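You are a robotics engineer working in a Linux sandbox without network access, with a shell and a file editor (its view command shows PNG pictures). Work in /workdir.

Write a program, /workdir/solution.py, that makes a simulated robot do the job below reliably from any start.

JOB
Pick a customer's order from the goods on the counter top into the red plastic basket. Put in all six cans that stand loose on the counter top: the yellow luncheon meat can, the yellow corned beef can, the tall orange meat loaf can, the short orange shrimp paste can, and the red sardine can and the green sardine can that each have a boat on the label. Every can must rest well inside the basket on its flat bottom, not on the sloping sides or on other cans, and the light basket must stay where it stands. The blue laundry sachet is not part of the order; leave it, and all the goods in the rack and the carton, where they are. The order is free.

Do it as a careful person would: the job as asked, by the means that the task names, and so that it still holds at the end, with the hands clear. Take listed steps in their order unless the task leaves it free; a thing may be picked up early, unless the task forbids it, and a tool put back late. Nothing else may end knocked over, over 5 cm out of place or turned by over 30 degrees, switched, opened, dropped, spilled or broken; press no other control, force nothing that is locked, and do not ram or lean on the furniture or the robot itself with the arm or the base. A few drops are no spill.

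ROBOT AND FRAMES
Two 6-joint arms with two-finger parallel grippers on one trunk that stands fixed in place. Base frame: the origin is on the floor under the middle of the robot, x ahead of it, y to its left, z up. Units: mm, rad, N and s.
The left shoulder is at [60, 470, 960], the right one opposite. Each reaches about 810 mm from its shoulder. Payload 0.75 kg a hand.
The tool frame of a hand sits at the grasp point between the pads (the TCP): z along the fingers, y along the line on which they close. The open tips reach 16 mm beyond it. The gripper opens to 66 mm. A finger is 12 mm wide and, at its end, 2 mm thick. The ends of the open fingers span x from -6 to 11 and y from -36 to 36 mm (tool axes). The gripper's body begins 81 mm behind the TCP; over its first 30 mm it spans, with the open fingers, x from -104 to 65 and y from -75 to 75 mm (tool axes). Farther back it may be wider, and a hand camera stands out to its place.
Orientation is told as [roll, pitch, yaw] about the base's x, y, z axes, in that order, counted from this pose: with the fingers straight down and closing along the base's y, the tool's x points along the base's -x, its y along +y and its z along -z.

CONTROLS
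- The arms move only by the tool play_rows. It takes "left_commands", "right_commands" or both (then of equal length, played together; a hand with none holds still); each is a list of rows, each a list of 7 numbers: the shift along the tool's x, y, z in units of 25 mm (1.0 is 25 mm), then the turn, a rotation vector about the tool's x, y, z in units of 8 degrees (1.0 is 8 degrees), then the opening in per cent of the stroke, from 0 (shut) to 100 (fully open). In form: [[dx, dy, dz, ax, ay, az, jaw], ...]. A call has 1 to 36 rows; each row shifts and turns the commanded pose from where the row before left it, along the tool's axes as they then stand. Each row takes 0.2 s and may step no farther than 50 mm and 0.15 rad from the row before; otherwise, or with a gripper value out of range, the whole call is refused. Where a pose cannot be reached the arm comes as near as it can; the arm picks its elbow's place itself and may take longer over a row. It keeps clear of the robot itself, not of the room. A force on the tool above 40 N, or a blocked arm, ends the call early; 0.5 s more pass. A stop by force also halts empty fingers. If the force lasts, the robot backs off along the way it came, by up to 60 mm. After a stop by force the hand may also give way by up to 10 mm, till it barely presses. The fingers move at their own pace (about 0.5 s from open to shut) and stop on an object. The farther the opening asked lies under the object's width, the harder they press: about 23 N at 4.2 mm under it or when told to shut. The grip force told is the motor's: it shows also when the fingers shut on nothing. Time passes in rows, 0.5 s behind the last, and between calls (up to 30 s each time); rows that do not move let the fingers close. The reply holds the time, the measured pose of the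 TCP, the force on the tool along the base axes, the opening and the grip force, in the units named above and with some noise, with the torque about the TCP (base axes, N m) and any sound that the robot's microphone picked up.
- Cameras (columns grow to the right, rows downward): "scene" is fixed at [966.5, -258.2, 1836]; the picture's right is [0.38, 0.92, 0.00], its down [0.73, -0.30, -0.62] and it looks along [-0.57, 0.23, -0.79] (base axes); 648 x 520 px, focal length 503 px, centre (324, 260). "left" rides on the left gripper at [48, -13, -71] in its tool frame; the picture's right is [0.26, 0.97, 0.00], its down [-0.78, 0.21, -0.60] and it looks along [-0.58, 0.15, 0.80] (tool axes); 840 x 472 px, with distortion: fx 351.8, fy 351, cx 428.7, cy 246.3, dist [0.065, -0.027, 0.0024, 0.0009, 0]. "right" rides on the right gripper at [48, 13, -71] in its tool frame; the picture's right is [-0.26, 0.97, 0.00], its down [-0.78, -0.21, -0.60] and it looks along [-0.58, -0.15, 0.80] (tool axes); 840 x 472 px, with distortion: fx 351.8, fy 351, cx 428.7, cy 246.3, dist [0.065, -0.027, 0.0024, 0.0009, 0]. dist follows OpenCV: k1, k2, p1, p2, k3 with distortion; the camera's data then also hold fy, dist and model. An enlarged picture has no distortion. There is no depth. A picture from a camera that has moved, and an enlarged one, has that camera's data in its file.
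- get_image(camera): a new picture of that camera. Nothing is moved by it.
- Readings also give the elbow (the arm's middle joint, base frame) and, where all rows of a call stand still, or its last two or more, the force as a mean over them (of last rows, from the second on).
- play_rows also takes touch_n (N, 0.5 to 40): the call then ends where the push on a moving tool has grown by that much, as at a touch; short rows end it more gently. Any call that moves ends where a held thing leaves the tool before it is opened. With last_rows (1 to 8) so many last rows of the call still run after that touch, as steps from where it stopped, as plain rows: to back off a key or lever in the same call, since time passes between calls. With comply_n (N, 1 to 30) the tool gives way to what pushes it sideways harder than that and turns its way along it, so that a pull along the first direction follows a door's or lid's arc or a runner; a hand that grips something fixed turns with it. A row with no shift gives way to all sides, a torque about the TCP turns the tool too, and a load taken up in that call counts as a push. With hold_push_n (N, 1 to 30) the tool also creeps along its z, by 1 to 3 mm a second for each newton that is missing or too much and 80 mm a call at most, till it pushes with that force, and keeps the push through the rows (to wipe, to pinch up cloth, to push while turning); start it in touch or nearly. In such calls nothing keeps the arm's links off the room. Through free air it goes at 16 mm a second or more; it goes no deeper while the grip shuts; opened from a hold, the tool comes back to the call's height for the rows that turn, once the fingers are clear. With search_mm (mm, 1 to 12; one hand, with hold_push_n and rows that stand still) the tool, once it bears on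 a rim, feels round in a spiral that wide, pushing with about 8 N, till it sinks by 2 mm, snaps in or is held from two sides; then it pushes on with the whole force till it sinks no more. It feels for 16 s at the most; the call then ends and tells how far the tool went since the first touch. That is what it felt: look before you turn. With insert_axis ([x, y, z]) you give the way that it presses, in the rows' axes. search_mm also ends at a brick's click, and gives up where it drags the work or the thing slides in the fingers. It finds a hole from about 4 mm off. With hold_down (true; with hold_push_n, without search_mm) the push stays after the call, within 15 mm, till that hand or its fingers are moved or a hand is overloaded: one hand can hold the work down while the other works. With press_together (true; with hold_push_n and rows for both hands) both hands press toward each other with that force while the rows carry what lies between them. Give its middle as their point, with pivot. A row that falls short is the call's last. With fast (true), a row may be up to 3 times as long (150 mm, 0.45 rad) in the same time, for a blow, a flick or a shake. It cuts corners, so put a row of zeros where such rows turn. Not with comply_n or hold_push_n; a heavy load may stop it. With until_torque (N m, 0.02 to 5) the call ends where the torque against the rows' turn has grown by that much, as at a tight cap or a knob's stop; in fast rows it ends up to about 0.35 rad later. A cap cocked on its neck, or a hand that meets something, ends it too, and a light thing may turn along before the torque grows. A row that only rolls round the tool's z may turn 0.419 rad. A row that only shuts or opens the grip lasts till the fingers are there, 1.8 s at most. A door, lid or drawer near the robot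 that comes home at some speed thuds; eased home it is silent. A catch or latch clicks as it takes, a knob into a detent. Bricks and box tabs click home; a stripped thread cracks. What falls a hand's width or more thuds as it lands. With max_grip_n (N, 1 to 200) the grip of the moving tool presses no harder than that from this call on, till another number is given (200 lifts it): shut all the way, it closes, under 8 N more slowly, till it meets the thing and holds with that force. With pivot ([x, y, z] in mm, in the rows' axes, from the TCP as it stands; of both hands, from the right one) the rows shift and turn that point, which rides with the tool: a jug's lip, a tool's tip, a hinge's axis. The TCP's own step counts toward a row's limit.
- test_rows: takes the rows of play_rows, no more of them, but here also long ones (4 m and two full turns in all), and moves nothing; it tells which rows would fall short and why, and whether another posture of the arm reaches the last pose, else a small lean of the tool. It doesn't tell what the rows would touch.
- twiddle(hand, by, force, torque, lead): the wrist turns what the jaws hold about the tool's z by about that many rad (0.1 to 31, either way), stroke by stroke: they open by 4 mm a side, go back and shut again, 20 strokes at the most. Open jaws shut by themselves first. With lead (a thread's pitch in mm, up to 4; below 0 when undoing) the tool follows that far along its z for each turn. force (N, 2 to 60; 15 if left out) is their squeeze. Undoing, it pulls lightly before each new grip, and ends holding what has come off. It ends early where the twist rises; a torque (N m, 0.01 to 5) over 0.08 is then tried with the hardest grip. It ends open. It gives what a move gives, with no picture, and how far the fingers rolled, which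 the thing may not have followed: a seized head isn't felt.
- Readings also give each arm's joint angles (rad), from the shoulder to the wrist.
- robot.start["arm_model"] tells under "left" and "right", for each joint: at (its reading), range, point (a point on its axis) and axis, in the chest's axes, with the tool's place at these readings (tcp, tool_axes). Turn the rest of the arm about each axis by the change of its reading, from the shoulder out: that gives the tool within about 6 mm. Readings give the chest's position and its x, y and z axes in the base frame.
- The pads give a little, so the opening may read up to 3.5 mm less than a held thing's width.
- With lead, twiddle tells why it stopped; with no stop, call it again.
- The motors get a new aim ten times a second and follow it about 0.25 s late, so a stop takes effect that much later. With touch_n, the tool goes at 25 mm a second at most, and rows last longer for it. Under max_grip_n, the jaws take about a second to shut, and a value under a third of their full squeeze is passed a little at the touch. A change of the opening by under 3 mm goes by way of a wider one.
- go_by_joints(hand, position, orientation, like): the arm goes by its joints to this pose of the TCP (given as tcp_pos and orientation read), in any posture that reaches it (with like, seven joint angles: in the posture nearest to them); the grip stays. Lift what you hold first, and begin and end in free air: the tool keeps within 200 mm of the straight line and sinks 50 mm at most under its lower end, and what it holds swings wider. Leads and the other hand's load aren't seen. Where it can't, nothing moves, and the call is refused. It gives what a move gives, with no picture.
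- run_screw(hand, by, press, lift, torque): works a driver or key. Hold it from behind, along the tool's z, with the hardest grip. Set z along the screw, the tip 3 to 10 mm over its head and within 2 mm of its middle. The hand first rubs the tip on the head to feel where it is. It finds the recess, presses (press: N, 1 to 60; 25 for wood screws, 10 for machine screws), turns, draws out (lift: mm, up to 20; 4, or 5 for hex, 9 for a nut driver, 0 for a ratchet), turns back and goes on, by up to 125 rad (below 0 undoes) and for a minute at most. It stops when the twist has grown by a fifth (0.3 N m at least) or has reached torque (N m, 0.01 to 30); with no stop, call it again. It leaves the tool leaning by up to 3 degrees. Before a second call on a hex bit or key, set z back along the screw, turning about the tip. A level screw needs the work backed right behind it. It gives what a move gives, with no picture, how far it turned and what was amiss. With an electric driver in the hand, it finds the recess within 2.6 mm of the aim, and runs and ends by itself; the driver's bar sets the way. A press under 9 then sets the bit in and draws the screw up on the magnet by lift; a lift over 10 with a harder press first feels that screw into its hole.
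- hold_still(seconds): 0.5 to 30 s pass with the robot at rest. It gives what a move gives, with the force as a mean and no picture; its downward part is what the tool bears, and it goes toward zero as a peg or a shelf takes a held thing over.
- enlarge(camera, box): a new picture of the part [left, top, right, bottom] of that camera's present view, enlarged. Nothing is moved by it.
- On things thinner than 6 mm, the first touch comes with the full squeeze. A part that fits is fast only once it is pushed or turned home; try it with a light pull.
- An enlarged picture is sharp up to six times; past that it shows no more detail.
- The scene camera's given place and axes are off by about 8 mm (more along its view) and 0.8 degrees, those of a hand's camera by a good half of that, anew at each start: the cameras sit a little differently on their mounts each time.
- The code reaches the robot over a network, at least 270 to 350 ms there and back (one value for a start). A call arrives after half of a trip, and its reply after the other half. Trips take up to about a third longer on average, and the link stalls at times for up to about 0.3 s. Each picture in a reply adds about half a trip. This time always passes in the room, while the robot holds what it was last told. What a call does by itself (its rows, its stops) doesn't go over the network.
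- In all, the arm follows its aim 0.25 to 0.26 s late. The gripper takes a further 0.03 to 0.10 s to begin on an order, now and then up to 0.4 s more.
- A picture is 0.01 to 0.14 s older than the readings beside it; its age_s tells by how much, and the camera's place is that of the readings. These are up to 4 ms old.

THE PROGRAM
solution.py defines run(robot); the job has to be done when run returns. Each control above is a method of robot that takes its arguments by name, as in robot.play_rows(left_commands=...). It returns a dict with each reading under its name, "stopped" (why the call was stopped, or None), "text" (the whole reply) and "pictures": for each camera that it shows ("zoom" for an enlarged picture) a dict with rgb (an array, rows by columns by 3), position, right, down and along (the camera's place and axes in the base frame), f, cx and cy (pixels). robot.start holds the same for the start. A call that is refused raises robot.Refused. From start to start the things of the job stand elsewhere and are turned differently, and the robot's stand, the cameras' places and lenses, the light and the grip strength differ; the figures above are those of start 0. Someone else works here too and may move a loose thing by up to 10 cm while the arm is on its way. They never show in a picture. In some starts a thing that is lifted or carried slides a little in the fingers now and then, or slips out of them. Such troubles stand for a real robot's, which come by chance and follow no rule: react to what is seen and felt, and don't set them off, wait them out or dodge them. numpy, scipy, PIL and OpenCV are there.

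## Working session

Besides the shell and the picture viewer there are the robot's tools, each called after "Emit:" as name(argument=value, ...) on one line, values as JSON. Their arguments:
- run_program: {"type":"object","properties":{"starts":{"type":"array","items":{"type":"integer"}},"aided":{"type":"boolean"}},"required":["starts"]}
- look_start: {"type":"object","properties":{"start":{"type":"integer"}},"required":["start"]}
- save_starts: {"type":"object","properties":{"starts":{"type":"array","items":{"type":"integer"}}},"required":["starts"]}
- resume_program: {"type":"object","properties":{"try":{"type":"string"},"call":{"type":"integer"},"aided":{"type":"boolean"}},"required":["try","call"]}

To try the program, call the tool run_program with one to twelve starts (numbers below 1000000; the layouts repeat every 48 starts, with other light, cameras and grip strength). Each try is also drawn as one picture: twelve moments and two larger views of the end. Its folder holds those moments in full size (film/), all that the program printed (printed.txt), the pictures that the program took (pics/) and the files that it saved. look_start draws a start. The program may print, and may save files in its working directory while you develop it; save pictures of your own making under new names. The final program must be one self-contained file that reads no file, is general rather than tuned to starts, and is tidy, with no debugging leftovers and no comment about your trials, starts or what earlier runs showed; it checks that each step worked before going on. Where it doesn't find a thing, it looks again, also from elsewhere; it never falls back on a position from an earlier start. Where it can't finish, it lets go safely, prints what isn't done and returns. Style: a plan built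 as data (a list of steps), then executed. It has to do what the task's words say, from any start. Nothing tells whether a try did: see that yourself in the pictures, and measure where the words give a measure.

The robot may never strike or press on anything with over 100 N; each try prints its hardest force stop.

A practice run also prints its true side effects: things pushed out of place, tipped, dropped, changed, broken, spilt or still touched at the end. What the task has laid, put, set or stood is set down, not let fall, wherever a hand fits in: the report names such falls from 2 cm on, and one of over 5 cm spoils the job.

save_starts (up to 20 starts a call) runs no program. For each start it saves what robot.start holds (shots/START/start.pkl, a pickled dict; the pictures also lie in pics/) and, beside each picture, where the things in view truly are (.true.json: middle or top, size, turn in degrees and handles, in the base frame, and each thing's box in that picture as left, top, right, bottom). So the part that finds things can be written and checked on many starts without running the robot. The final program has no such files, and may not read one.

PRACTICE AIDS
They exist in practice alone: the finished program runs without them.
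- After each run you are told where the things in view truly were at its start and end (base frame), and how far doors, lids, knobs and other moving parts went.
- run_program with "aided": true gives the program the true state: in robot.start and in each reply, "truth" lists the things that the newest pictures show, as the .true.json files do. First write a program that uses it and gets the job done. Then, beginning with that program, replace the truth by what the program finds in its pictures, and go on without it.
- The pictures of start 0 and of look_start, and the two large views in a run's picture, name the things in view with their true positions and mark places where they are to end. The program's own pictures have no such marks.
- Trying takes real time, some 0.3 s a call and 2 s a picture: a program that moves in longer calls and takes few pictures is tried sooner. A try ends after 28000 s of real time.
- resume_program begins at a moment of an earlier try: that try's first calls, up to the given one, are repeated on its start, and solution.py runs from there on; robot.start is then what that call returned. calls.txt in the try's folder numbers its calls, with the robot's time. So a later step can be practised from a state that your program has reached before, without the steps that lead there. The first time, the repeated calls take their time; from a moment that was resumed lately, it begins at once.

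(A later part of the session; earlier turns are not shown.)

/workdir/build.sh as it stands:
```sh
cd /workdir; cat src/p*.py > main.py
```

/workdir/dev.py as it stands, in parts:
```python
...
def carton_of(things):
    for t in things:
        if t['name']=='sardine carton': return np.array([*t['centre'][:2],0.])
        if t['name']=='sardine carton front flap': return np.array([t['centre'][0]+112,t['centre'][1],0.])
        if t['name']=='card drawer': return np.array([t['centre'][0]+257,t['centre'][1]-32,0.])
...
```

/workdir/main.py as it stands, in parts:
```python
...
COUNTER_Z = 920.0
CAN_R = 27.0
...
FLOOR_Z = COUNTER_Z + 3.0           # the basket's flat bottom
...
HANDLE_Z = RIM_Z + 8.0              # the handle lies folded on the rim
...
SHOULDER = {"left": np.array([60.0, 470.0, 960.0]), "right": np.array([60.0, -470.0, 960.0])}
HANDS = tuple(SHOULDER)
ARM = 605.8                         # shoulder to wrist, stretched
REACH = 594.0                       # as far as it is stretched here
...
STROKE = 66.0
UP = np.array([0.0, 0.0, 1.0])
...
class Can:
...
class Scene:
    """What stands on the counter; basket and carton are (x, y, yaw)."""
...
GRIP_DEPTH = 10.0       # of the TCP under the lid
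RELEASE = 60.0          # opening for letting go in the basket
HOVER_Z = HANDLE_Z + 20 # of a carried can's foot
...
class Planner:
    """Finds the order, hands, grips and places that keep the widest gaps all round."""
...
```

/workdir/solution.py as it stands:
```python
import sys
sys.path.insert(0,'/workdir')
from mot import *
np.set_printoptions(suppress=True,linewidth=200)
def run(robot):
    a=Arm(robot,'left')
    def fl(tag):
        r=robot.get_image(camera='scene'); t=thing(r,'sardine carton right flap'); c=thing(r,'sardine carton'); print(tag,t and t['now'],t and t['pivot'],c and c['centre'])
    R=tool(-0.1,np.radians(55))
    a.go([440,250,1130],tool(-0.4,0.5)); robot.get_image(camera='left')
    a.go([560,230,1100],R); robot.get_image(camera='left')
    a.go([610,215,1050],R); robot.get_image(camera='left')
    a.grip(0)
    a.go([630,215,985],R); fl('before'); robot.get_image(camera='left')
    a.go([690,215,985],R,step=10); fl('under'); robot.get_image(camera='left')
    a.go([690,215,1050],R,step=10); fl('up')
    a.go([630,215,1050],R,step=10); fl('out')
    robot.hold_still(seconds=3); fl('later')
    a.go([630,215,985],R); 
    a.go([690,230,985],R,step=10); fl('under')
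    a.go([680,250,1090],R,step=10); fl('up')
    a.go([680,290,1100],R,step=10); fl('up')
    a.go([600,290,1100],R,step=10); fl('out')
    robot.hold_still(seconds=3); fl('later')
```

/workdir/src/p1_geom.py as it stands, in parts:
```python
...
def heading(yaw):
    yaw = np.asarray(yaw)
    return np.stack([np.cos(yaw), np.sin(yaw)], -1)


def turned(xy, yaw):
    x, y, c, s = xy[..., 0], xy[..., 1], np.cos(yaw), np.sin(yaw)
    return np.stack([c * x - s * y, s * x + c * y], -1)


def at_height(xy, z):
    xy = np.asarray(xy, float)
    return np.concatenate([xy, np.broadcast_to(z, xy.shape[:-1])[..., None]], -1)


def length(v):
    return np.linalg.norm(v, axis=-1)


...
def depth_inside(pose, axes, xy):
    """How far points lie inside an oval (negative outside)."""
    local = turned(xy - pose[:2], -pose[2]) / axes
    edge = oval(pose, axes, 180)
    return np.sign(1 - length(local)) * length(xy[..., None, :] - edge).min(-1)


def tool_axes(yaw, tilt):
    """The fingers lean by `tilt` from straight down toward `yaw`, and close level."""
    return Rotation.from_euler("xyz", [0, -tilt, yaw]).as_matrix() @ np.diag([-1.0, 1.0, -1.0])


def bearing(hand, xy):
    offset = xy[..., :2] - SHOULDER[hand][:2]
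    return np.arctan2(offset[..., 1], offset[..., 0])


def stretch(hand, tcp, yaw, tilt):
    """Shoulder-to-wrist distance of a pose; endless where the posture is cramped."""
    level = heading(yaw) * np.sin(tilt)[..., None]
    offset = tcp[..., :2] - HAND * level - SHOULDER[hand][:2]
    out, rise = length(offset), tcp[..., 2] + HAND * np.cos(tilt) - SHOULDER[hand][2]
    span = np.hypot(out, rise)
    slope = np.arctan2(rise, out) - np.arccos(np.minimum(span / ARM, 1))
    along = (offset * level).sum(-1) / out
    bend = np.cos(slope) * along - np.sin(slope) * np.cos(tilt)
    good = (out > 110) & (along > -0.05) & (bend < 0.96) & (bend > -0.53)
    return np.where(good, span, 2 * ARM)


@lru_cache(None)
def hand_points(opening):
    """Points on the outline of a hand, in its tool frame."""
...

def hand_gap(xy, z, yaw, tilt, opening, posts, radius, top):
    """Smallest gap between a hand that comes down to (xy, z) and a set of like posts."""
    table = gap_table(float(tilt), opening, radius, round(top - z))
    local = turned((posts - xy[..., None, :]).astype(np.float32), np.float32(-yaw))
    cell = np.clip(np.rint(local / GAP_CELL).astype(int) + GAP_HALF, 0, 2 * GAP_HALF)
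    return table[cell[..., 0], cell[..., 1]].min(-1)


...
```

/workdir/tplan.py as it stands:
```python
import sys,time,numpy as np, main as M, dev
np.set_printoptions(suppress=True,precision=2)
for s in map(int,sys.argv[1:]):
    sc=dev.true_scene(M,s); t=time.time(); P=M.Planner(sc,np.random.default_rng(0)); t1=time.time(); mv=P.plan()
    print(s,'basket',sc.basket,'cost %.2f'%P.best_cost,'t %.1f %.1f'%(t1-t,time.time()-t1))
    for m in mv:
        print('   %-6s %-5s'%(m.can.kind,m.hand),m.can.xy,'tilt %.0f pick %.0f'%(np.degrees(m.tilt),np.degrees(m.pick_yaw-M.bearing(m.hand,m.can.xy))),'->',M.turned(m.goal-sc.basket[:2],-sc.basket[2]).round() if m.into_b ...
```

```bash
cd /workdir; python3 - <<'E'
s=open('src/p1_geom.py').read()
a=s.index('@lru_cache(None)\ndef hand_points'); b=s.index('def hand_gap')
s=s[:a]+'''def block(low, high):
    """Points that fill a box."""
    axes = [np.linspace(a, b, int(abs(b - a) / 1.4) + 2) for a, b in zip(low, high)]
    return np.stack(np.meshgrid(*axes, indexing="ij"), -1).reshape(-1, 3)


@lru_cache(None)
def hand_points(opening):
    """Points on the skin of a hand, in its tool frame."""
    boxes = [((-55, -75, -110), (25, 75, -81)),         # body
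             ((40, -27, -90), (65, 27, -66)),           # camera, of either hand
             ((-104, -25, -140), (-55, 25, -88)),       # block on the far side
             ((-35, -35, -235), (35, 35, -110))]        # wrist
    for z in np.arange(16, -81, -1.5):
        grown = min((16 - z) / 66, 1)
        for side in (-1, 1):
            boxes.append(((-6 - 18 * grown, side * opening / 2, z),
                          (11 + 16 * grown, side * (opening / 2 + 2.5 + 22 * grown), z)))
    skins = []
    for low, high in boxes:
        points = block(low, high)
        skins.append(points[((points == low) | (points == high)).any(1)])
    return np.vstack(skins)


GAP_CELL, GAP_HALF = 2.0, 120


@lru_cache(None)
def underside(tilt, opening):
    """Height of a hand's underside over the TCP, as a map seen from above."""
    points = hand_points(opening) @ tool_axes(0, tilt).T
    cell = np.clip(np.rint(points[:, :2] / GAP_CELL).astype(int) + GAP_HALF, 0, 2 * GAP_HALF)
    heights = np.full((2 * GAP_HALF + 1,) * 2, 1e3)
    np.minimum.at(heights, tuple(cell.T), points[:, 2])
    return heights


@lru_cache(None)
def gap_table(tilt, opening, radius, rise):
    """Gap between a hand and a post whose top is `rise` over the TCP, by the post's place.

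    Parts far from the TCP count as larger, since the hand's lean is not known well.
    """
    heights = underside(tilt, opening)
    table = np.full(heights.shape, 60.0, np.float32)
    for above in range(-24, 41, 2):
        solid = (heights <= rise + above).astype(np.uint8)
        if solid.any():
            outside, inside = (cv2.distanceTransform(m, cv2.DIST_L2, 5) for m in (1 - solid, solid))
            aside = (outside - np.maximum(inside - 1, 0)) * GAP_CELL - radius
            gap = np.hypot(np.maximum(aside, 0), max(above, 0)) + np.minimum(np.maximum(aside, above), 0)
            table = np.minimum(table, gap)
    far = length(np.moveaxis(np.indices(table.shape), 0, -1) - GAP_HALF) * GAP_CELL
    return table - (0.05 * np.maximum(far - radius - 40, 0)).astype(np.float32)


'''+s[b:]
open('src/p1_geom.py','w').write(s)
E
cat > src/p4_arm.py <<'E'
# ---------------------------------------------------------------- moving

class Trouble(Exception):
    """A step did not go as planned."""


class Arm:
    """Steers a point that rides with the tool: the TCP, or the foot of a held can."""

    def __init__(self, robot, hand):
        self.robot, self.hand, self.reading = robot, hand, robot.start
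        _, pitch, yaw = self.read("orientation")
        self.tcp, self.yaw, self.tilt = self.read("tcp_pos"), yaw, -pitch    # as commanded
        self.upright = self.tilt        # the tilt before leaning out for reach
        self.point = np.zeros(3)
        self.opening = STROKE

    def read(self, name):
        return np.array(self.reading[f"{self.hand}_{name}"], float)

    @property
    def axes(self):
        return Rotation.from_euler("xyz", self.read("orientation")).as_matrix() @ tool_axes(0, 0)

    @property
    def place(self):
        """Where the steered point is, by the readings."""
        return self.read("tcp_pos") + self.axes @ self.point

    @property
    def aim(self):
        """Where the steered point was told to be."""
        return self.tcp + tool_axes(self.yaw, self.tilt) @ self.point

    def leaning_out(self, place, yaw, tilt):
        """The pose that has the point at a place, leaning out no more than the reach needs."""
        tilts = tilt + np.radians(np.arange(0, 25, 0.25))
        x, y, z = self.point
        flat = np.stack([z * np.sin(tilts) - x * np.cos(tilts), np.full_like(tilts, y)], -1)
        tcps = place - at_height(turned(flat, yaw), -x * np.sin(tilts) - z * np.cos(tilts))
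        best = np.maximum(stretch(self.hand, tcps, yaw, tilts, strict=False), REACH).argmin()
        return np.r_[tcps[best], yaw, tilts[best], tilt]

    def path(self, place, yaw, tilt, speed):
        """Poses along an arc round the shoulder, one for each row."""
        shoulder = SHOULDER[self.hand][:2]
        start, end = (np.r_[length(p[:2] - shoulder), bearing(self.hand, p), p[2], a, b]
                      for p, a, b in ((self.aim, self.yaw, self.upright), (place, yaw, tilt)))
        way = end - start
        far = length(np.r_[way[0], way[1] * max(start[0], end[0]), way[2]])
        count = int(max(far / (0.2 * speed), length(way[3:]) / 0.09)) + 1
        while True:
            share = np.linspace(0, 1, count + 1)[1:]
            share -= 0.5 * np.sin(2 * np.pi * share) / (2 * np.pi)
            poses = np.array([np.r_[self.tcp, self.yaw, self.tilt, self.upright]] + [
                self.leaning_out(np.r_[shoulder + r * heading(a), z], b, c)
                for r, a, z, b, c in start + share[:, None] * way])
            steps = np.diff(poses, axis=0)
            if count > 100 or (length(steps[:, :3]).max() < 48 and length(steps[:, 3:5]).max() < 0.14):
                return poses
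            count += 2

    def play(self, poses, **options):
        """Plays the poses as rows; returns why the arm stopped early, or None."""
        for first in range(0, len(poses) - 1, 36):
            part, rows = poses[first:first + 37], []
            for a, b in zip(part, part[1:]):
                axes = tool_axes(*a[3:5])
                turn = Rotation.from_matrix(axes.T @ tool_axes(*b[3:5])).as_rotvec()
                rows.append(np.r_[axes.T @ (b[:3] - a[:3]) / 25, turn / np.radians(8),
                                  100 * self.opening / STROKE].tolist())
            self.reading = self.robot.play_rows(**{f"{self.hand}_commands": rows}, **options)
            stopped, end = self.reading["stopped"], part[-1]
            if stopped:
                fine = np.linspace(part[:-1], part[1:], 30).reshape(-1, 6)
                read = np.r_[self.read("tcp_pos"), self.read("orientation")[[2, 1]] * (1, -1)]
                end = fine[length((fine[:, :5] - read) * (1, 1, 1, 30, 30)).argmin()]
            self.tcp, (self.yaw, self.tilt, self.upright) = end[:3], end[3:]
            if stopped:
                return stopped
        return None

    def go(self, place, yaw=None, tilt=None, speed=150, **options):
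        yaw, tilt = self.yaw if yaw is None else yaw, self.upright if tilt is None else tilt
        return self.play(self.path(np.asarray(place, float), yaw, tilt, speed), **options)

    def shift(self, by, speed=40, **options):
        return self.go(self.aim + by, speed=speed, **options)

    def grip(self, opening):
        self.opening = opening
        self.play(np.tile(np.r_[self.tcp, self.yaw, self.tilt, self.upright], (3, 1)))

    def holds(self):
        return self.opening == 0 and 2 * CAN_R - 8 < self.read("grip_width") < 2 * CAN_R + 4


E
python3 - <<'E'
s=open('/workdir/src/p1_geom.py').read()
s=s.replace('def stretch(hand, tcp, yaw, tilt):\n    """Shoulder-to-wrist distance of a pose; endless where the posture is cramped."""','def stretch(hand, tcp, yaw, tilt, strict=True):\n    """Shoulder-to-wrist distance of a pose; if strict, beyond reach where the posture is cramped."""')
s=s.replace('return np.where(good, span, 2 * ARM)','return np.where(good | (not strict), span, 2 * ARM)')
open('/workdir/src/p1_geom.py','w').write(s)
E
cat > src/p5_job.py <<'E'
# ---------------------------------------------------------------- the job

CRUISE_Z = 1120.0       # of the TCP of an empty hand


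class Picker:
    def __init__(self, robot):
        self.rng = np.random.default_rng(0)
        self.arms = {hand: Arm(robot, hand) for hand in HANDS}
        self.eyes = Eyes(robot, self.rng)

    def travel(self, arm, place, yaw=None, tilt=None, speed=150):
        """A move through free air. Friction alone can stop one, so it is taken up again."""
        holding = arm.holds()
        for _ in range(3):
            stopped = arm.go(place, yaw, tilt, speed)
            if holding and not arm.holds():
                raise Trouble("the can slipped out of the fingers")
            if not stopped:
                return
            speed = min(speed, 60)
        raise Trouble(f"the {arm.hand} arm was stopped: {stopped}")

    def rise(self, arm, z):
        """Straight up, till the readings show that height."""
        for extra in (12, 5, 5):
            if arm.place[2] < z - 4:
                self.travel(arm, arm.aim + UP * (z - arm.place[2] + extra), speed=90)

    def park(self, arm):
        """Up and aside, over the robot's own base and out of the scene camera's way."""
        self.rise(arm, CRUISE_Z - 30)
        yaw = -1.45 if arm.hand == "left" else 1.45
        self.travel(arm, np.r_[SHOULDER[arm.hand][:2] + 215 * heading(yaw), CRUISE_Z], yaw, 0.1, speed=220)

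    def take(self, arm, move):
        """Finds the can with the hand camera, grips it and lifts it."""
        can, yaw, tilt = move.can, move.pick_yaw, move.tilt
        lid = np.r_[can.xy, can.top]
        view = min(tilt, 0.6, max(length(can.xy - SHOULDER[arm.hand][:2]) - 220, 50) / 250)
        arm.opening = STROKE
        self.travel(arm, np.r_[can.xy - heading(yaw) * (20 + 100 * view), CRUISE_Z - 20], yaw, view, speed=220)
        lid = self.eyes.lid(arm, can, lid, 130)
        if lid is None or length(lid[:2] - can.xy) > 40:
            raise Trouble(f"the {can.kind} can is not where it was")
        self.travel(arm, lid + UP * 55, yaw, tilt, speed=100)
        for height in (32, 32, 32, -GRIP_DEPTH, -GRIP_DEPTH):
            pass
        for _ in range(4):
            lid = self.eyes.lid(arm, can, lid, 20)
            if lid is None:
                raise Trouble(f"the {can.kind} can is not where it was")
            miss = lid + UP * 32 - arm.place
            ahead, aside = turned(miss[:2], -yaw)
            if abs(aside) < 2.5 and abs(ahead) < 5 and abs(miss[2]) < 8:
                break
            arm.shift(miss)
        arm.shift(lid - UP * GRIP_DEPTH - arm.place)
        for _ in range(3):
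            lid = self.eyes.lid(arm, can, lid, 12)
            if lid is None:
                raise Trouble(f"the {can.kind} can is not between the fingers")
            miss = lid - UP * GRIP_DEPTH - arm.place
            ahead, aside = turned(miss[:2], -yaw)
            if abs(aside) < 4 and abs(ahead) < 6 and -2.5 < miss[2] < 5:
                break
            arm.shift(miss)
        arm.grip(0)
        if not arm.holds():
            raise Trouble(f"the fingers missed the {can.kind} can")
        arm.point = arm.axes.T @ (lid - UP * can.height - arm.read("tcp_pos"))
        arm.point[1] = 0
        self.rise(arm, HOVER_Z)

    def lower(self, arm, foot):
        """Down with the held can till it stands; False if it lands on something higher."""
        self.travel(arm, arm.aim + np.r_[foot[:2], HANDLE_Z + 6] - arm.place, speed=40)
        for z in (foot[2] + 25, foot[2] - 7):
            for _ in range(4):
                before = arm.place[2]
                stopped = arm.shift(np.r_[foot[:2], z] - arm.place, touch_n=7)
                if not arm.holds():
                    raise Trouble("the can slipped out of the fingers")
                if arm.place[2] < max(z, foot[2]) + 6:
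                    break
            else:
                return False
        return True

    def stand(self, arm, move, scene):
        """Carries the held can to its goal and stands it there."""
        goal = move.goal
        self.travel(arm, np.r_[goal, arm.aim[2]], move.goal_yaw, speed=110)
        self.rise(arm, HOVER_Z - 5)
        for _ in range(3):
            arm.point, basket = self.eyes.load(arm, move.can, scene)
            if move.into_basket:
                goal = basket[:2] + turned(move.goal - scene.basket[:2], basket[2] - scene.basket[2])
            if length(goal - arm.place[:2]) < 5:
                break
            arm.shift(np.r_[goal - arm.place[:2], 0])
        if not self.lower(arm, np.r_[goal, FLOOR_Z if move.into_basket else COUNTER_Z]):
            print('BLOCKED')
        self.eyes.note(arm, move.can, 'down')
        arm.grip(RELEASE if move.into_basket else STROKE)
        self.eyes.note(arm, move.can, 'open')
        arm.point = np.zeros(3)
        self.rise(arm, HANDLE_Z + 50)
        self.eyes.note(arm, move.can, 'left')

    def work(self):
        for arm in self.arms.values():
            self.park(arm)
        for _ in range(12):
            scene = self.eyes.survey()
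            if not scene.loose:
                return
            plan = Planner(scene, self.rng).plan()
            for move in plan[:1 if plan[0].into_basket else 2]:
                arm = self.arms[move.hand]
                try:
                    self.eyes.begin(move, scene)
                    self.take(arm, move)
                    self.stand(arm, move, scene)
                except Trouble as trouble:
                    print(trouble)
                    self.eyes.note(arm, move.can, 'trouble')
                    arm.grip(STROKE)
                    arm.point = np.zeros(3)
                    self.park(arm)
                    break
                self.park(arm)


def run(robot):
    Picker(robot).work()
E
cat > aid.py <<'E'
import sys, pickle, numpy as np, dev
sys.path.insert(0,'/workdir')
import main as M
np.set_printoptions(suppress=True,precision=1,linewidth=200)
class Spy:
    def __init__(s,robot):
        s.robot=robot; s.start=robot.start; s.Refused=robot.Refused; s.n=0; s.log=[]; s.things={}; s.absorb(robot.start); s.tag=''; s.t=0
    def absorb(s,r):
        T=r.get('truth',[]); b=[t for t in T if t['name']=='plastic basket']
        if b: s.things['basket']=b[0]
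        c=dev.carton_of(T)
        if c is not None: s.things['carton']=c
        for t in T:
            if t['name'].endswith(' can') and 'fish' not in t['name']:
                n=t['name']
                if n.startswith('boat'):
                    if 'red' not in s.things and t['centre'][1]>s.things['basket']['centre'][1]: n='red'
                    elif 'green' not in s.things and t['centre'][1]<s.things['basket']['centre'][1]: n='green'
                    else:
                        two=[u for u in T if u['name']==t['name']]
                        d=lambda u,k: np.linalg.norm(np.array(u['centre'])-s.things[k]['centre']) if k in s.things else 1e4
                        n=min(('red','green'),key=lambda k:d(t,k))
                        if len(two)==2:
                            o=[u for u in two if u is not t][0]
                            if d(o,n)<d(t,n): n='green' if n=='red' else 'red'
                s.things[n]=t
    def __getattr__(s,name):
        def f(**k):
            r=getattr(s.robot,name)(**k); s.n+=1; s.absorb(r); s.t=r.get('time',s.t)
            e={a:b for a,b in r.items() if a not in('pictures','text','truth')}
            s.log.append(dict(n=s.n,call=name,args=k,reply=e,things=dict(s.things),tag=s.tag,pics={c:{a:b for a,b in p.items() if a!='rgb'} for c,p in r.get('pictures',{}).items()}))
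            if r.get('stopped') and 'changed by as much' not in r['stopped']: print('   STOP',s.n,r['stopped'])
            snd=[l for l in r['text'].split('\n') if 'sound' in l or 'heard' in l]
            if snd: print('   SOUND',s.n,snd)
            return r
        return f
    def save(s): pickle.dump(s.log,open('log.pkl','wb'))
def cans(spy): return {n:t for n,t in spy.things.items() if n not in('basket','carton')}
class Eyes:
    def __init__(s,robot,rng): s.r=robot
    def basket(s):
        b=s.r.things['basket']; return np.array([*b['centre'][:2],np.radians(b['yaw'])])
    def survey(s):
        s.r.tag='survey'; s.r.get_image(camera='scene'); b=s.basket(); out=[]
        for n,t in cans(s.r).items():
            xy=np.array(t['centre'][:2]); c=M.Can(dev.KIND.get(n,n),xy,bool(M.depth_inside(b,M.FLOOR_AXES,xy)>0)); c.name=n
            if t['tilt']>20: print('TIPPED',t)
            if t['tilt']>20 and not c.packed: continue
            out.append(c)
        return M.Scene(b,out,s.r.things.get('carton'))
    def begin(s,move,scene):
        s.name=getattr(move.can,'name',None) or s.name; s.move=move
        print('MOVE',s.r.n,'t',s.r.t,s.name,move.hand,move.can.xy,'tilt %.0f'%np.degrees(move.tilt),'->',move.goal,move.into_basket,np.round(getattr(move,'costs',0),2).tolist())
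    def lid(s,arm,can,guess,radius):
        s.r.tag='lid%d %s'%(radius,s.name); s.r.get_image(camera=arm.hand); t=s.r.things[s.name]
        lid=np.r_[t['centre'][:2],t['centre'][2]+can.height/2]
        print('   lid',s.r.n,np.r_[M.turned((lid-arm.place)[:2],-arm.yaw),(lid-arm.place)[2]])
        return lid if np.linalg.norm(lid-guess)<radius+10 else None
    def load(s,arm,can,scene):
        s.note(arm,can,'load'); return arm.point,s.basket()
    def note(s,arm,can,tag):
        s.r.tag=tag+' '+s.name; s.r.get_image(camera=arm.hand); t=s.r.things[s.name]
        foot=np.array(t['centre'])-M.UP*can.height/2
        print('  ',tag,s.r.n,'true-read',foot-arm.place,'true-goal',foot[:2]-s.move.goal,'footz %.0f'%t['foot_top_z'][0],'tilt',t['tilt'],'lean %.0f'%np.degrees(arm.tilt-arm.upright),'w',arm.read('grip_width'),'F',arm.read('contact_force'),'basket',s.r.things['basket']['centre'][:2])
def run(robot):
    M.Eyes=Eyes; spy=Spy(robot)
    try: M.run(spy)
    finally: spy.save()
E
sh build.sh; time python3 tplan.py 0 5 20 31; printf "import sys\nsys.path.insert(0,'/workdir')\nfrom aid import run\n" > solution.py
```

```text
0 basket [489.    59.    -1.73] cost 1.40 t 12.8 6.3
   short  right [ 581. -216.] tilt 41 pick 4 -> [ 416. -116.] yaw -45 []
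   short  left  [ 416. -116.] tilt 53 pick 39 -> [68. 32.] yaw -33 [0.32 0.14]
   green  right [ 411. -214.] tilt 53 pick -36 -> [ 4. 52.] yaw -7 [0.02 0.21]
   yellow left  [480. 264.] tilt 28 pick -4 -> [-59.  30.] yaw -3 [0.   0.12]
   red    left  [631. 334.] tilt 28 pick 13 -> [ -3. -22.] yaw 35 [0.   0.03]
   orange right [ 417. -308.] tilt 28 pick -4 -> [ 63. -33.] yaw -21 [0.   0.33]
   yellow left  [444. 421.] tilt 10 pick -3 -> [-67. -35.] yaw -10 [0.01 0.33]
5 basket [504.    20.    -3.09] cost 1.32 t 4.1 6.2
   short  right [ 612. -204.] tilt 53 pick -16 -> [-50. -42.] yaw -7 [0.01 0.22]
   yellow left  [482. 204.] tilt 53 pick 12 -> [-83.  13.] yaw 11 [0.01 0.2 ]
   orange right [ 479. -324.] tilt 53 pick 11 -> [-20.  16.] yaw -36 [0.01 0.26]
   green  right [ 408. -220.] tilt 28 pick 4 -> [44. 43.] yaw 22 [0.   0.18]
   red    left  [588. 202.] tilt 28 pick -3 -> [ 16. -43.] yaw -36 [0.   0.18]
   yellow left  [469. 410.] tilt 20 pick -2 -> [ 80. -13.] yaw 31 [0.   0.24]
20 basket [519.    -8.    -2.97] cost 1.65 t 3.4 4.6
   short  right [ 614. -267.] tilt 53 pick 40 -> [-56. -39.] yaw -5 [0.01 0.14]
   green  right [ 419. -175.] tilt 53 pick -19 -> [-75.  22.] yaw -20 [0.01 0.35]
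   red    left  [694. 287.] tilt 53 pick 36 -> [-8. 23.] yaw 27 [0.05 0.11]
   orange right [ 444. -284.] tilt 20 pick 4 -> [53. 42.] yaw 25 [0.   0.33]
   yellow left  [416. 359.] tilt 28 pick -3 -> [ 11. -42.] yaw -15 [0.   0.24]
   yellow left  [523. 167.] tilt 28 pick -7 -> [ 76. -19.] yaw 31 [0.   0.41]
31 basket [587.    65.    -1.43] cost 2.71 t 3.6 6.5
   short  right [ 647. -145.] tilt 47 pick 1 -> [416.  64.] yaw -6 []
   short  left  [416.  64.] tilt 53 pick 19 -> [49. 45.] yaw -2 [0.01 0.3 ]
   green  left  [ 377. -101.] tilt 53 pick 1 -> [-14.  53.] yaw 4 [0.01 0.32]
   yellow left  [390. 345.] tilt 35 pick 1 -> [-70.  22.] yaw 22 [0.   0.35]
   yellow left  [490. 338.] tilt 53 pick -13 -> [ 80. -14.] yaw -17 [0.01 0.56]
   red    left  [590. 381.] tilt 35 pick -0 -> [ 14. -29.] yaw 0 [0.   0.24]
   orange right [ 496. -207.] tilt 28 pick -1 -> [392. -20.] yaw -4 []
   orange left  [392. -20.] tilt 28 pick -4 -> [-51. -41.] yaw 17 [0.   0.41]
real	0m48.766s
user	0m49.494s
sys	0m0.648s
```

Emit:
run_program(starts=[2,9,10,14], aided=true)

```text
start 2: the program ran to its end; ended at 256 s after 146 calls; force stops 0; side effects: red front was dropped, not set down; beef front was dropped, not set down; loaf box was dropped, not set down; boat-label sardine can was let fall 9 cm into its place; corned beef can was let fall 9 cm into its place; meat loaf can was let fall 8 cm into its place; picture: runs/008_start2/film.png
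truly, at the start (base frame, mm): shrimp paste can middle [577.0, -196.0, 947.0], turned 118.0 degrees; plastic basket middle [417.0, -14.0, 963.0], turned -89.0 degrees; luncheon meat can middle [520.0, 180.0, 964.0], turned 170.0 degrees; boat-label sardine can middle [485.0, -317.0, 964.0], turned 175.0 degrees; boat-label sardine can middle [579.0, 264.0, 964.0], turned 4.0 degrees; corned beef can middle [541.0, 373.0, 964.0], turned 142.0 degrees; meat loaf can middle [405.0, -393.0, 964.0], turned 134.0 degrees; card drawer middle [498.0, 382.0, 848.0], slid to 0.0 (shut 0.0, open 280.0); sardine carton front flap middle [643.0, 350.0, 983.0], turned to 248.0 degrees (shut 0.0, open 252.0); fish-label sardine can middle [698.0, 437.0, 968.0], turned -92.0 degrees
truly, at the end (base frame, mm): shrimp paste can middle [466.0, 2.0, 950.0], turned 128.0 degrees; plastic basket middle [417.0, -14.0, 963.0], turned -89.0 degrees; luncheon meat can middle [376.0, 41.0, 967.0], turned 178.0 degrees; boat-label sardine can middle [394.0, -87.0, 967.0], turned -155.0 degrees; boat-label sardine can middle [380.0, -12.0, 967.0], turned -78.0 degrees; corned beef can middle [454.0, -65.0, 967.0], turned 115.0 degrees; meat loaf can middle [438.0, 66.0, 967.0], turned -176.0 degrees; red basket handle middle [353.0, -15.0, 1010.0], turned to -0.0 degrees (shut 0.0, open 180.0)
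truly, parts that move: card drawer slides from 0 (shut) to 280 (open) mm: 0 at the start, 0 to 0 on the way, 0 at the end; sardine carton front flap turns from 0 (shut) to 252 (open) degrees: 248 at the start, 248 to 248 on the way, 248 at the end; red basket handle turns from 0 (shut) to 180 (open) degrees: -0 at the start, -0 to -0 on the way, -0 at the end; cloth drawer slides from 0 (shut) to 280 (open) mm: 0 at the start, 0 to 0 on the way, 0 at the end; sardine carton right flap turns from 0 (shut) to 194 (open) degrees: 186 at the start, 186 to 186 on the way, 186 at the end; sardine carton left flap turns from 0 (shut) to 194 (open) degrees: 186 at the start, 186 to 186 on the way, 186 at the end
 59.8 F [-5.2 -7.8 -4.9] basket [417.0, -14.0]
   left 72 true-read [  -1.1   -0.8 -154. ] true-goal [0. 2.] footz 923 tilt 0 lean 0 w 59.8 F [-5.2 -7.8 -4.9] basket [417.0, -14.0]
MOVE 75 t 146.4 green right [ 485. -317.] tilt 10 -> [393. -89.] True [0.009999999776482582, 0.1899999976158142]
   lid 77 [  43.8    0.5 -107. ]
   lid 79 [  4.8   1.3 -69.3]
   lid 81 [ -4.8  -1.1 -37.5]
   lid 83 [-1.4 -1.1 10.5]
   load 87 true-read [0.  0.3 0.1] true-goal [ 1. -3.] footz 1041 tilt 1 lean 0 w 52.8 F [-19.1 -22.9 -21.1] basket [417.0, -14.0]
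   down 91 true-read [1.  2.4 0.6] true-goal [1. 3.] footz 923 tilt 2 lean 0 w 52.8 F [15.3 17.2  8.2] basket [417.0, -14.0]
   open 93 true-read [ 1.2  1.7 -0.3] true-goal [1. 2.] footz 923 tilt 0 lean 0 w 59.7 F [5.8 6.4 4.2] basket [417.0, -14.0]
   left 95 true-read [   0.6    1.4 -162.3] true-goal [1. 2.] footz 923 tilt 0 lean 0 w 59.7 F [-18.3 -18.6 -14.4] basket [417.0, -14.0]
MOVE 98 t 182.8 luncheon meat can left [520. 180.] tilt 20 -> [378.  40.] True [0.0, 0.20000000298023224]
   lid 100 [  62.1    3.5 -103.8]
   lid 102 [  8.5   4.  -66. ]
   lid 104 [ -3.7  -0.5 -38.5]
   lid 106 [ 0.3 -1.5 22.6]
   lid 108 [ 0.4 -1.7 15. ]
   load 112 true-read [-0.8 -1.3  1.6] true-goal [-3. -5.] footz 1035 tilt 1 lean 0 w 52.8 F [ 16.6 -25.2   9.9] basket [417.0, -14.0]
   down 116 true-read [-0.9 -1.4  1.5] true-goal [-1. -2.] footz 929 tilt 0 lean 0 w 52.8 F [  7.3 -14.2   5.2] basket [417.0, -14.0]
   open 118 true-read [-0.7 -0.6 -4.1] true-goal [-1. -1.] footz 923 tilt 0 lean 0 w 59.5 F [ 0.   0.7 -0.6] basket [417.0, -14.0]
   left 120 true-read [   0.4    0.2 -161.2] true-goal [-1. -1.] footz 923 tilt 0 lean 0 w 59.5 F [-14.   22.6 -14. ] basket [417.0, -14.0]
MOVE 123 t 221.2 red left [579. 264.] tilt 28 -> [390. -23.] True [0.0, 0.23999999463558197]
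   lid 125 [  78.1   -0.4 -104.2]
   lid 127 [  7.7  -0.5 -66. ]
   lid 129 [ -2.6   2.  -37.8]
   lid 131 [-0.2  0.  14. ]
   load 135 true-read [ 0.3 -0.4 -0.8] true-goal [-1.  1.] footz 1031 tilt 2 lean 2 w 52.7 F [-11.3  15.6 -14.1] basket [417.0, -14.0]
BLOCKED
   down 141 true-read [ 1.  -1.9 -2. ] true-goal [-1.  1.] footz 1016 tilt 2 lean 1 w 52.7 F [-10.6  15.4 -11.8] basket [417.0, -14.0]
   open 143 true-read [ -8.    7.8 -95.9] true-goal [-10.  11.] footz 923 tilt 0 lean 1 w 59.6 F [-7.7  8.8 -6.9] basket [417.0, -14.0]
   left 144 true-read [  -9.3   10.6 -168.8] true-goal [-10.  11.] footz 923 tilt 0 lean 1 w 59.6 F [-7.7  8.8 -6.9] basket [417.0, -14.0]

start 9: the program ran to its end; ended at 344 s after 211 calls; force stops 1, the hardest at 40 N; side effects: beef front was dropped, not set down; loaf box was dropped, not set down; luncheon meat can was let fall 4 cm into its place; boat-label sardine can was let fall 4 cm into its place; boat-label sardine can was let fall 4 cm into its place; corned beef can was let fall 7 cm into its place; picture: runs/008_start9/film.png
truly, at the start (base frame, mm): shrimp paste can middle [543.0, -225.0, 947.0], turned -43.0 degrees; plastic basket middle [510.0, 63.0, 963.0], turned 180.0 degrees; luncheon meat can middle [409.0, 240.0, 964.0], turned 94.0 degrees; boat-label sardine can middle [416.0, -275.0, 964.0], turned -14.0 degrees; boat-label sardine can middle [524.0, 221.0, 964.0], turned -96.0 degrees; corned beef can middle [390.0, 332.0, 964.0], turned 134.0 degrees; meat loaf can middle [493.0, -433.0, 964.0], turned -24.0 degrees; card drawer middle [498.0, 432.0, 848.0], slid to 0.0 (shut 0.0, open 280.0); red basket handle middle [510.0, 127.0, 1010.0], turned to -0.0 degrees (shut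 0.0, open 180.0); sardine carton front flap middle [643.0, 400.0, 983.0], turned to 248.0 degrees (shut 0.0, open 252.0); cloth drawer middle [498.0, -141.0, 848.0], slid to 0.0 (shut 0.0, open 280.0)
truly, at the end (base frame, mm): shrimp paste can middle [549.0, 27.0, 950.0], turned -54.0 degrees; plastic basket middle [509.0, 64.0, 963.0], turned 179.0 degrees; luncheon meat can middle [602.0, 71.0, 967.0], turned 74.0 degrees; boat-label sardine can middle [447.0, 53.0, 950.0], turned -58.0 degrees; boat-label sardine can middle [494.0, 8.0, 967.0], turned -84.0 degrees; corned beef can middle [503.0, 102.0, 967.0], turned 76.0 degrees; meat loaf can middle [377.0, -144.0, 947.0], turned 131.0 degrees
truly, parts that move: card drawer slides from 0 (shut) to 280 (open) mm: 0 at the start, 0 to 0 on the way, 0 at the end; red basket handle turns from 0 (shut) to 180 (open) degrees: -0 at the start, -0 to -0 on the way, -0 at the end; sardine carton front flap turns from 0 (shut) to 252 (open) degrees: 248 at the start, 248 to 248 on the way, 248 at the end; cloth drawer slides from 0 (shut) to 280 (open) mm: 0 at the start, 0 to 0 on the way, 0 at the end; sardine carton right flap turns from 0 (shut) to 194 (open) degrees: 186 at the start, 186 to 186 on the way, 186 at the end
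8 -52. ]
   lid 152 [ -2.2  -1.  -33.5]
   lid 154 [-6.6 -1.5  4.8]
   lid 156 [-1.7  1.4 18.8]
   lid 158 [ 1.8  1.6 20. ]
   load 163 true-read [-2.  12.7 -2.9] true-goal [-6. 23.] footz 1063 tilt 10 lean 11 w 53.4 F [-3.5  4.7 -1.7] basket [509.0, 64.0]
   load 165 true-read [-2.5 13.4 -3.7] true-goal [-2. 15.] footz 1062 tilt 11 lean 13 w 53.4 F [-13.2  14.7  -9.5] basket [509.0, 64.0]
BLOCKED
   down 171 true-read [ 4.3  5.  -1.1] true-goal [1. 5.] footz 965 tilt 4 lean 3 w 53.4 F [-23.2  23.9 -14.5] basket [509.0, 64.0]
   open 173 true-read [  5.9  -1.4 -49.1] true-goal [ 3. -2.] footz 923 tilt 0 lean 3 w 60.4 F [-22.1  22.9 -11.9] basket [509.0, 64.0]
   left 175 true-read [   0.7    0.2 -149. ] true-goal [ 3. -2.] footz 923 tilt 0 lean 7 w 60.4 F [-19.1  19.1 -13.2] basket [509.0, 64.0]
TIPPED {'name': 'boat-label sardine can', 'centre': [447.0, 53.0, 950.0], 'size': [54.0, 54.0, 88.0], 'yaw': -58.0, 'tilt': 90, 'foot_top_z': [923.0, 977.0]}
MOVE 178 t 291.9 meat loaf can right [ 493. -433.] tilt 28 -> [ 440. -104.] False 0
   lid 180 [  71.8    4.4 -126. ]
   lid 182 [  3.3   5.4 -88.3]
   lid 184 [ -3.    0.9 -38.5]
   lid 186 [-0.4  0.8  9.5]
   load 191 true-read [-0.3 -1.1  1.5] true-goal [ -2. -10.] footz 1048 tilt 1 lean 0 w 52.9 F [-10.5 -11.6 -11.2] basket [509.0, 64.0]
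   load 193 true-read [-0.8 -1.4  1.6] true-goal [-1. -1.] footz 1046 tilt 1 lean 0 w 52.9 F [-15.5 -16.5 -15.2] basket [509.0, 64.0]
BLOCKED
   down 199 true-read [ 1.2 -1.   1.6] true-goal [0. 0.] footz 974 tilt 3 lean 0 w 52.9 F [-7.8 -8.1 -8.6] basket [509.0, 64.0]
   open 201 true-read [-62.  -41.1 -72.2] true-goal [-63. -40.] footz 920 tilt 90 lean 0 w 66.2 F [-9.  -7.9 -9.8] basket [509.0, 64.0]
   left 203 true-read [ -65.2  -45.  -175.8] true-goal [-63. -40.] footz 920 tilt 90 lean 0 w 66.2 F [-12.8 -11.8  -9.9] basket [509.0, 64.0]
MOVE 205 t 333.0 meat loaf can left [ 440. -104.] tilt 41 -> [560. 106.] True [0.7099999785423279, 2.450000047683716]
   lid 207 [  73.9  -77.3 -112.5]
the orange can is not where it was
   trouble 208 true-read [ -11.7 -106.3 -200. ] true-goal [-183. -250.] footz 920 tilt 90 lean 0 w 66.0 F [-15.9  24.8 -14.4] basket [509.0, 64.0]
TIPPED {'name': 'boat-label sardine can', 'centre': [447.0, 53.0, 950.0], 'size': [54.0, 54.0, 88.0], 'yaw': -58.0, 'tilt': 90, 'foot_top_z': [923.0, 977.0]}
TIPPED {'name': 'meat loaf can', 'centre': [377.0, -144.0, 947.0], 'size': [54.0, 54.0, 88.0], 'yaw': 131.0, 'tilt': 90, 'foot_top_z': [920.0, 974.0]}

start 10: the program ran to its end; ended at 320 s after 195 calls; force stops 0; side effects: teal top c7 on the floor; luncheon meat can was let fall 4 cm into its place; meat loaf can was let fall 4 cm into its place; picture: runs/008_start10/film.png
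truly, at the start (base frame, mm): shrimp paste can middle [485.0, -142.0, 947.0], turned -71.0 degrees; plastic basket middle [445.0, 73.0, 963.0], turned 92.0 degrees; luncheon meat can middle [364.0, 273.0, 964.0], turned 96.0 degrees; boat-label sardine can middle [389.0, -186.0, 964.0], turned 100.0 degrees; boat-label sardine can middle [538.0, 309.0, 964.0], turned 113.0 degrees; corned beef can middle [580.0, 410.0, 964.0], turned -101.0 degrees; meat loaf can middle [549.0, -243.0, 964.0], turned -27.0 degrees; red basket handle middle [509.0, 76.0, 1010.0], turned to -0.0 degrees (shut 0.0, open 180.0)
truly, at the end (base frame, mm): shrimp paste can middle [470.0, -8.0, 950.0], turned -133.0 degrees; plastic basket middle [446.0, 72.0, 963.0], turned 92.0 degrees; luncheon meat can middle [487.0, 120.0, 967.0], turned 140.0 degrees; boat-label sardine can middle [429.0, 151.0, 967.0], turned 73.0 degrees; corned beef can middle [416.0, 60.0, 967.0], turned -106.0 degrees; meat loaf can middle [485.0, 48.0, 967.0], turned 1.0 degrees; red basket handle middle [510.0, 75.0, 1010.0], turned to -0.0 degrees (shut 0.0, open 180.0); cloth drawer middle [498.0, -91.0, 848.0], slid to 0.0 (shut 0.0, open 280.0)
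truly, parts that move: red basket handle turns from 0 (shut) to 180 (open) degrees: -0 at the start, -0 to -0 on the way, -0 at the end; cloth drawer slides from 0 (shut) to 280 (open) mm: 0 at the start, 0 to 0 on the way, 0 at the end; sardine carton right flap turns from 0 (shut) to 194 (open) degrees: 186 at the start, 186 to 186 on the way, 186 at the end; sardine carton front flap turns from 0 (shut) to 252 (open) degrees: 248 at the start, 248 to 248 on the way, 248 at the end; card drawer slides from 0 (shut) to 280 (open) mm: 0 at the start, 0 to 0 on the way, 0 at the end; sardine carton left flap turns from 0 (shut) to 194 (open) degrees: 186 at the start, 186 to 186 on the way, 186 at the end; sardine carton back flap turns from 0 (shut) to 196 (open) degrees: 192 at the start, 192 to 192 on the way, 192 at the end
 lean 0 w 52.7 F [ 28.6 -15.3  14.4] basket [446.0, 72.0]
   load 134 true-read [ 0.4 -0.6 -1.2] true-goal [3. 2.] footz 1038 tilt 1 lean 0 w 52.7 F [ 26.3 -11.6  11.4] basket [446.0, 72.0]
   down 138 true-read [-0.2  0.7 -1.2] true-goal [1. 1.] footz 923 tilt 0 lean 0 w 52.7 F [ 14.1 -11.8   6.4] basket [446.0, 72.0]
   open 140 true-read [-0.4  0.8 -1.1] true-goal [1. 1.] footz 923 tilt 0 lean 0 w 59.7 F [11.2 -9.9  4.2] basket [446.0, 72.0]
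   left 142 true-read [   2.4   -1.2 -155.3] true-goal [1. 1.] footz 923 tilt 0 lean 0 w 59.7 F [-11.1  10.1  -8.7] basket [446.0, 72.0]
MOVE 145 t 233.5 green right [ 389. -186.] tilt 28 -> [410.  21.] True [0.0, 0.17000000178813934]
   lid 147 [-202.1 -139.1 -101. ]
   lid 149 [-202.3 -139.1 -101.5]
   lid 152 [-64.1  28.9   6. ]
   lid 154 [-37.9  21.1 -11.5]
the green can is not where it was
   trouble 155 true-read [-42.6  -8.2 -99. ] true-goal [ -66. -245.] footz 918 tilt 6 lean 0 w 66.0 F [12.6  6.9 -0.7] basket [446.0, 72.0]
MOVE 159 t 257.3 green right [ 349. -224.] tilt 28 -> [410.  21.] True [0.0, 0.17000000178813934]
   lid 161 [-126.5 -114.7 -117.2]
   lid 163 [-202.  -128.1  -96.5]
   lid 166 [-70.3  27.   10.1]
   SOUND 167 ['heard: thud']
   lid 168 [328.8 260.   -6.4]
the green can is not where it was
   trouble 169 true-read [ 84.8 410.5 -93.9] true-goal [ 19. 130.] footz 923 tilt 0 lean 0 w 66.0 F [11.7  6.2  0.6] basket [446.0, 72.0]
TIPPED {'name': 'boat-label sardine can', 'centre': [228.0, -580.0, 27.0], 'size': [54.0, 54.0, 88.0], 'yaw': 131.0, 'tilt': 90, 'foot_top_z': [-9.0, 63.0]}
MOVE 173 t 283.1 corned beef can left [580. 410.] tilt 28 -> [413.  63.] True [0.0, 0.029999999329447746]
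   lid 175 [  69.4    2.3 -101.2]
   lid 177 [ -1.7   1.9 -66.7]
   lid 179 [ -3.4   2.2 -32.2]
   lid 181 [ 0.8 -0.9  8.8]
   load 185 true-read [ 1.3 -3.4 -1.9] true-goal [ 2. -5.] footz 1036 tilt 1 lean 0 w 52.5 F [-14.6  24.6 -16.4] basket [446.0, 72.0]
   down 189 true-read [ 2.5 -5.2 -1.5] true-goal [ 3. -4.] footz 923 tilt 1 lean 0 w 52.5 F [ 10.5 -18.9   5.8] basket [446.0, 72.0]
   open 191 true-read [ 2.3 -4.4  0.8] true-goal [ 3. -3.] footz 923 tilt 0 lean 0 w 59.7 F [ 10.6 -17.    3.5] basket [446.0, 72.0]
   left 193 true-read [   2.6   -4.6 -164.5] true-goal [ 3. -3.] footz 923 tilt 0 lean 0 w 59.7 F [-11.6  18.2 -10.4] basket [446.0, 72.0]
TIPPED {'name': 'boat-label sardine can', 'centre': [228.0, -580.0, 27.0], 'size': [54.0, 54.0, 88.0], 'yaw': 131.0, 'tilt': 90, 'foot_top_z': [-9.0, 63.0]}

start 14: the program ran to its end; ended at 307 s after 180 calls; force stops 0; side effects: loaf box was dropped, not set down; meat loaf can was let fall 8 cm into its place; picture: runs/008_start14/film.png
truly, at the start (base frame, mm): shrimp paste can middle [481.0, -84.0, 947.0], turned 3.0 degrees; plastic basket middle [386.0, 145.0, 963.0], turned 97.0 degrees; luncheon meat can middle [401.0, 369.0, 964.0], turned 75.0 degrees; boat-label sardine can middle [323.0, -87.0, 964.0], turned -90.0 degrees; boat-label sardine can middle [492.0, 419.0, 964.0], turned -106.0 degrees; corned beef can middle [437.0, 504.0, 964.0], turned 180.0 degrees; meat loaf can middle [388.0, -220.0, 964.0], turned 141.0 degrees; red basket handle middle [450.0, 153.0, 1010.0], turned to -0.0 degrees (shut 0.0, open 180.0); sardine carton front flap middle [593.0, 350.0, 983.0], turned to 248.0 degrees (shut 0.0, open 252.0); price card middle [630.0, -400.0, 920.0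], turned -82.0 degrees; card drawer middle [448.0, 382.0, 848.0], slid to 0.0 (shut 0.0, open 280.0)
truly, at the end (base frame, mm): shrimp paste can middle [412.0, 66.0, 950.0], turned -25.0 degrees; plastic basket middle [386.0, 145.0, 963.0], turned 97.0 degrees; luncheon meat can middle [368.0, 147.0, 967.0], turned 118.0 degrees; boat-label sardine can middle [413.0, 204.0, 967.0], turned -9.0 degrees; boat-label sardine can middle [342.0, 208.0, 967.0], turned -135.0 degrees; corned beef can middle [352.0, 80.0, 967.0], turned 59.0 degrees; meat loaf can middle [445.0, 146.0, 967.0], turned 145.0 degrees; red basket handle middle [450.0, 153.0, 1010.0], turned to -0.0 degrees (shut 0.0, open 180.0)
truly, parts that move: red basket handle turns from 0 (shut) to 180 (open) degrees: -0 at the start, -0 to -0 on the way, -0 at the end; sardine carton front flap turns from 0 (shut) to 252 (open) degrees: 248 at the start, 248 to 248 on the way, 248 at the end; card drawer slides from 0 (shut) to 280 (open) mm: 0 at the start, 0 to 0 on the way, 0 at the end; sardine carton right flap turns from 0 (shut) to 194 (open) degrees: 186 at the start, 186 to 186 on the way, 186 at the end; cloth drawer slides from 0 (shut) to 280 (open) mm: 0 at the start, 0 to 0 on the way, 0 at the end; sardine carton left flap turns from 0 (shut) to 194 (open) degrees: 186 at the start, 186 to 186 on the way, 186 at the end
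z 923 tilt 0 lean 3 w 59.6 F [5.1 9.9 5.3] basket [386.0, 145.0]
   left 100 true-read [  12.6   14.7 -163.7] true-goal [10. 13.] footz 923 tilt 0 lean 3 w 59.6 F [5.1 9.9 5.3] basket [386.0, 145.0]
MOVE 102 t 186.0 luncheon meat can left [401. 369.] tilt 20 -> [377. 148.] True [0.0, 0.10999999940395355]
   lid 104 [ 56.8  -1.9 -96.5]
   lid 106 [  4.2  -2.4 -55. ]
   lid 108 [ -3.2  -0.4 -37.5]
   lid 110 [-0.6 -0.1 10.8]
   load 114 true-read [-5.9 -3.5 -9.1] true-goal [-5. -1.] footz 1028 tilt 4 lean 0 w 52.7 F [-10.3  15.2 -12.5] basket [386.0, 145.0]
BLOCKED
   down 124 true-read [-6.7 -2.6 -9.4] true-goal [-8. -1.] footz 923 tilt 3 lean 0 w 52.8 F [-8.8 10.8 -7.4] basket [386.0, 145.0]
   open 126 true-read [ -8.2  -2.8 -11.7] true-goal [-9. -1.] footz 923 tilt 0 lean 0 w 59.8 F [-7.7  9.1 -6.1] basket [386.0, 145.0]
   left 128 true-read [ -10.1   -0.7 -153.7] true-goal [-9. -1.] footz 923 tilt 0 lean 0 w 59.8 F [-9.4 11.4 -6.6] basket [386.0, 145.0]
MOVE 131 t 230.1 corned beef can left [437. 504.] tilt 20 -> [350.  85.] True [0.0, 0.3700000047683716]
   lid 133 [ 57.9   1.1 -98.5]
   lid 135 [  4.3  -1.4 -60.8]
   lid 137 [ -3.7  -1.9 -37. ]
   lid 139 [ 0.1 -0.2 10.9]
   load 143 true-read [-2.1 -3.4  3.2] true-goal [0. 1.] footz 1040 tilt 3 lean 0 w 53.3 F [-16.3  15.9 -14.5] basket [386.0, 145.0]
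   down 150 true-read [ 0.8 -5.   4.2] true-goal [ 2. -4.] footz 923 tilt 2 lean 0 w 53.3 F [ 11.2 -12.    2.7] basket [386.0, 145.0]
   open 152 true-read [ 1.1 -5.8  3.1] true-goal [ 2. -5.] footz 923 tilt 0 lean 0 w 60.4 F [ 9.3 -8.9  0.8] basket [386.0, 145.0]
   left 154 true-read [   1.2   -2.2 -159.8] true-goal [ 2. -5.] footz 923 tilt 0 lean 0 w 60.4 F [ -9.8   9.3 -10.1] basket [386.0, 145.0]
MOVE 157 t 271.4 red left [492. 419.] tilt 10 -> [347. 211.] True [0.009999999776482582, 0.23999999463558197]
   lid 159 [  38.8   -1.8 -106.7]
   lid 161 [  2.7  -3.  -70.2]
   lid 163 [ -3.   -0.  -35.5]
   lid 165 [0.8 0.3 9.2]
   load 169 true-read [-3.7 -4.8 -0.1] true-goal [ 0. -3.] footz 1030 tilt 2 lean 0 w 53.3 F [ 12.8 -11.3   7.1] basket [386.0, 145.0]
   down 173 true-read [-4.1 -3.2 -0.4] true-goal [-4. -4.] footz 926 tilt 0 lean 0 w 53.3 F [-0.8 -0.4  4. ] basket [386.0, 145.0]
   open 175 true-read [-4.9 -2.8 -2.7] true-goal [-5. -3.] footz 923 tilt 0 lean 0 w 60.3 F [-1.   0.7  1.8] basket [386.0, 145.0]
   left 177 true-read [  -6.2   -1.4 -142. ] true-goal [-5. -3.] footz 923 tilt 0 lean 0 w 60.3 F [-2.3  2.  -7.9] basket [386.0, 145.0]
```

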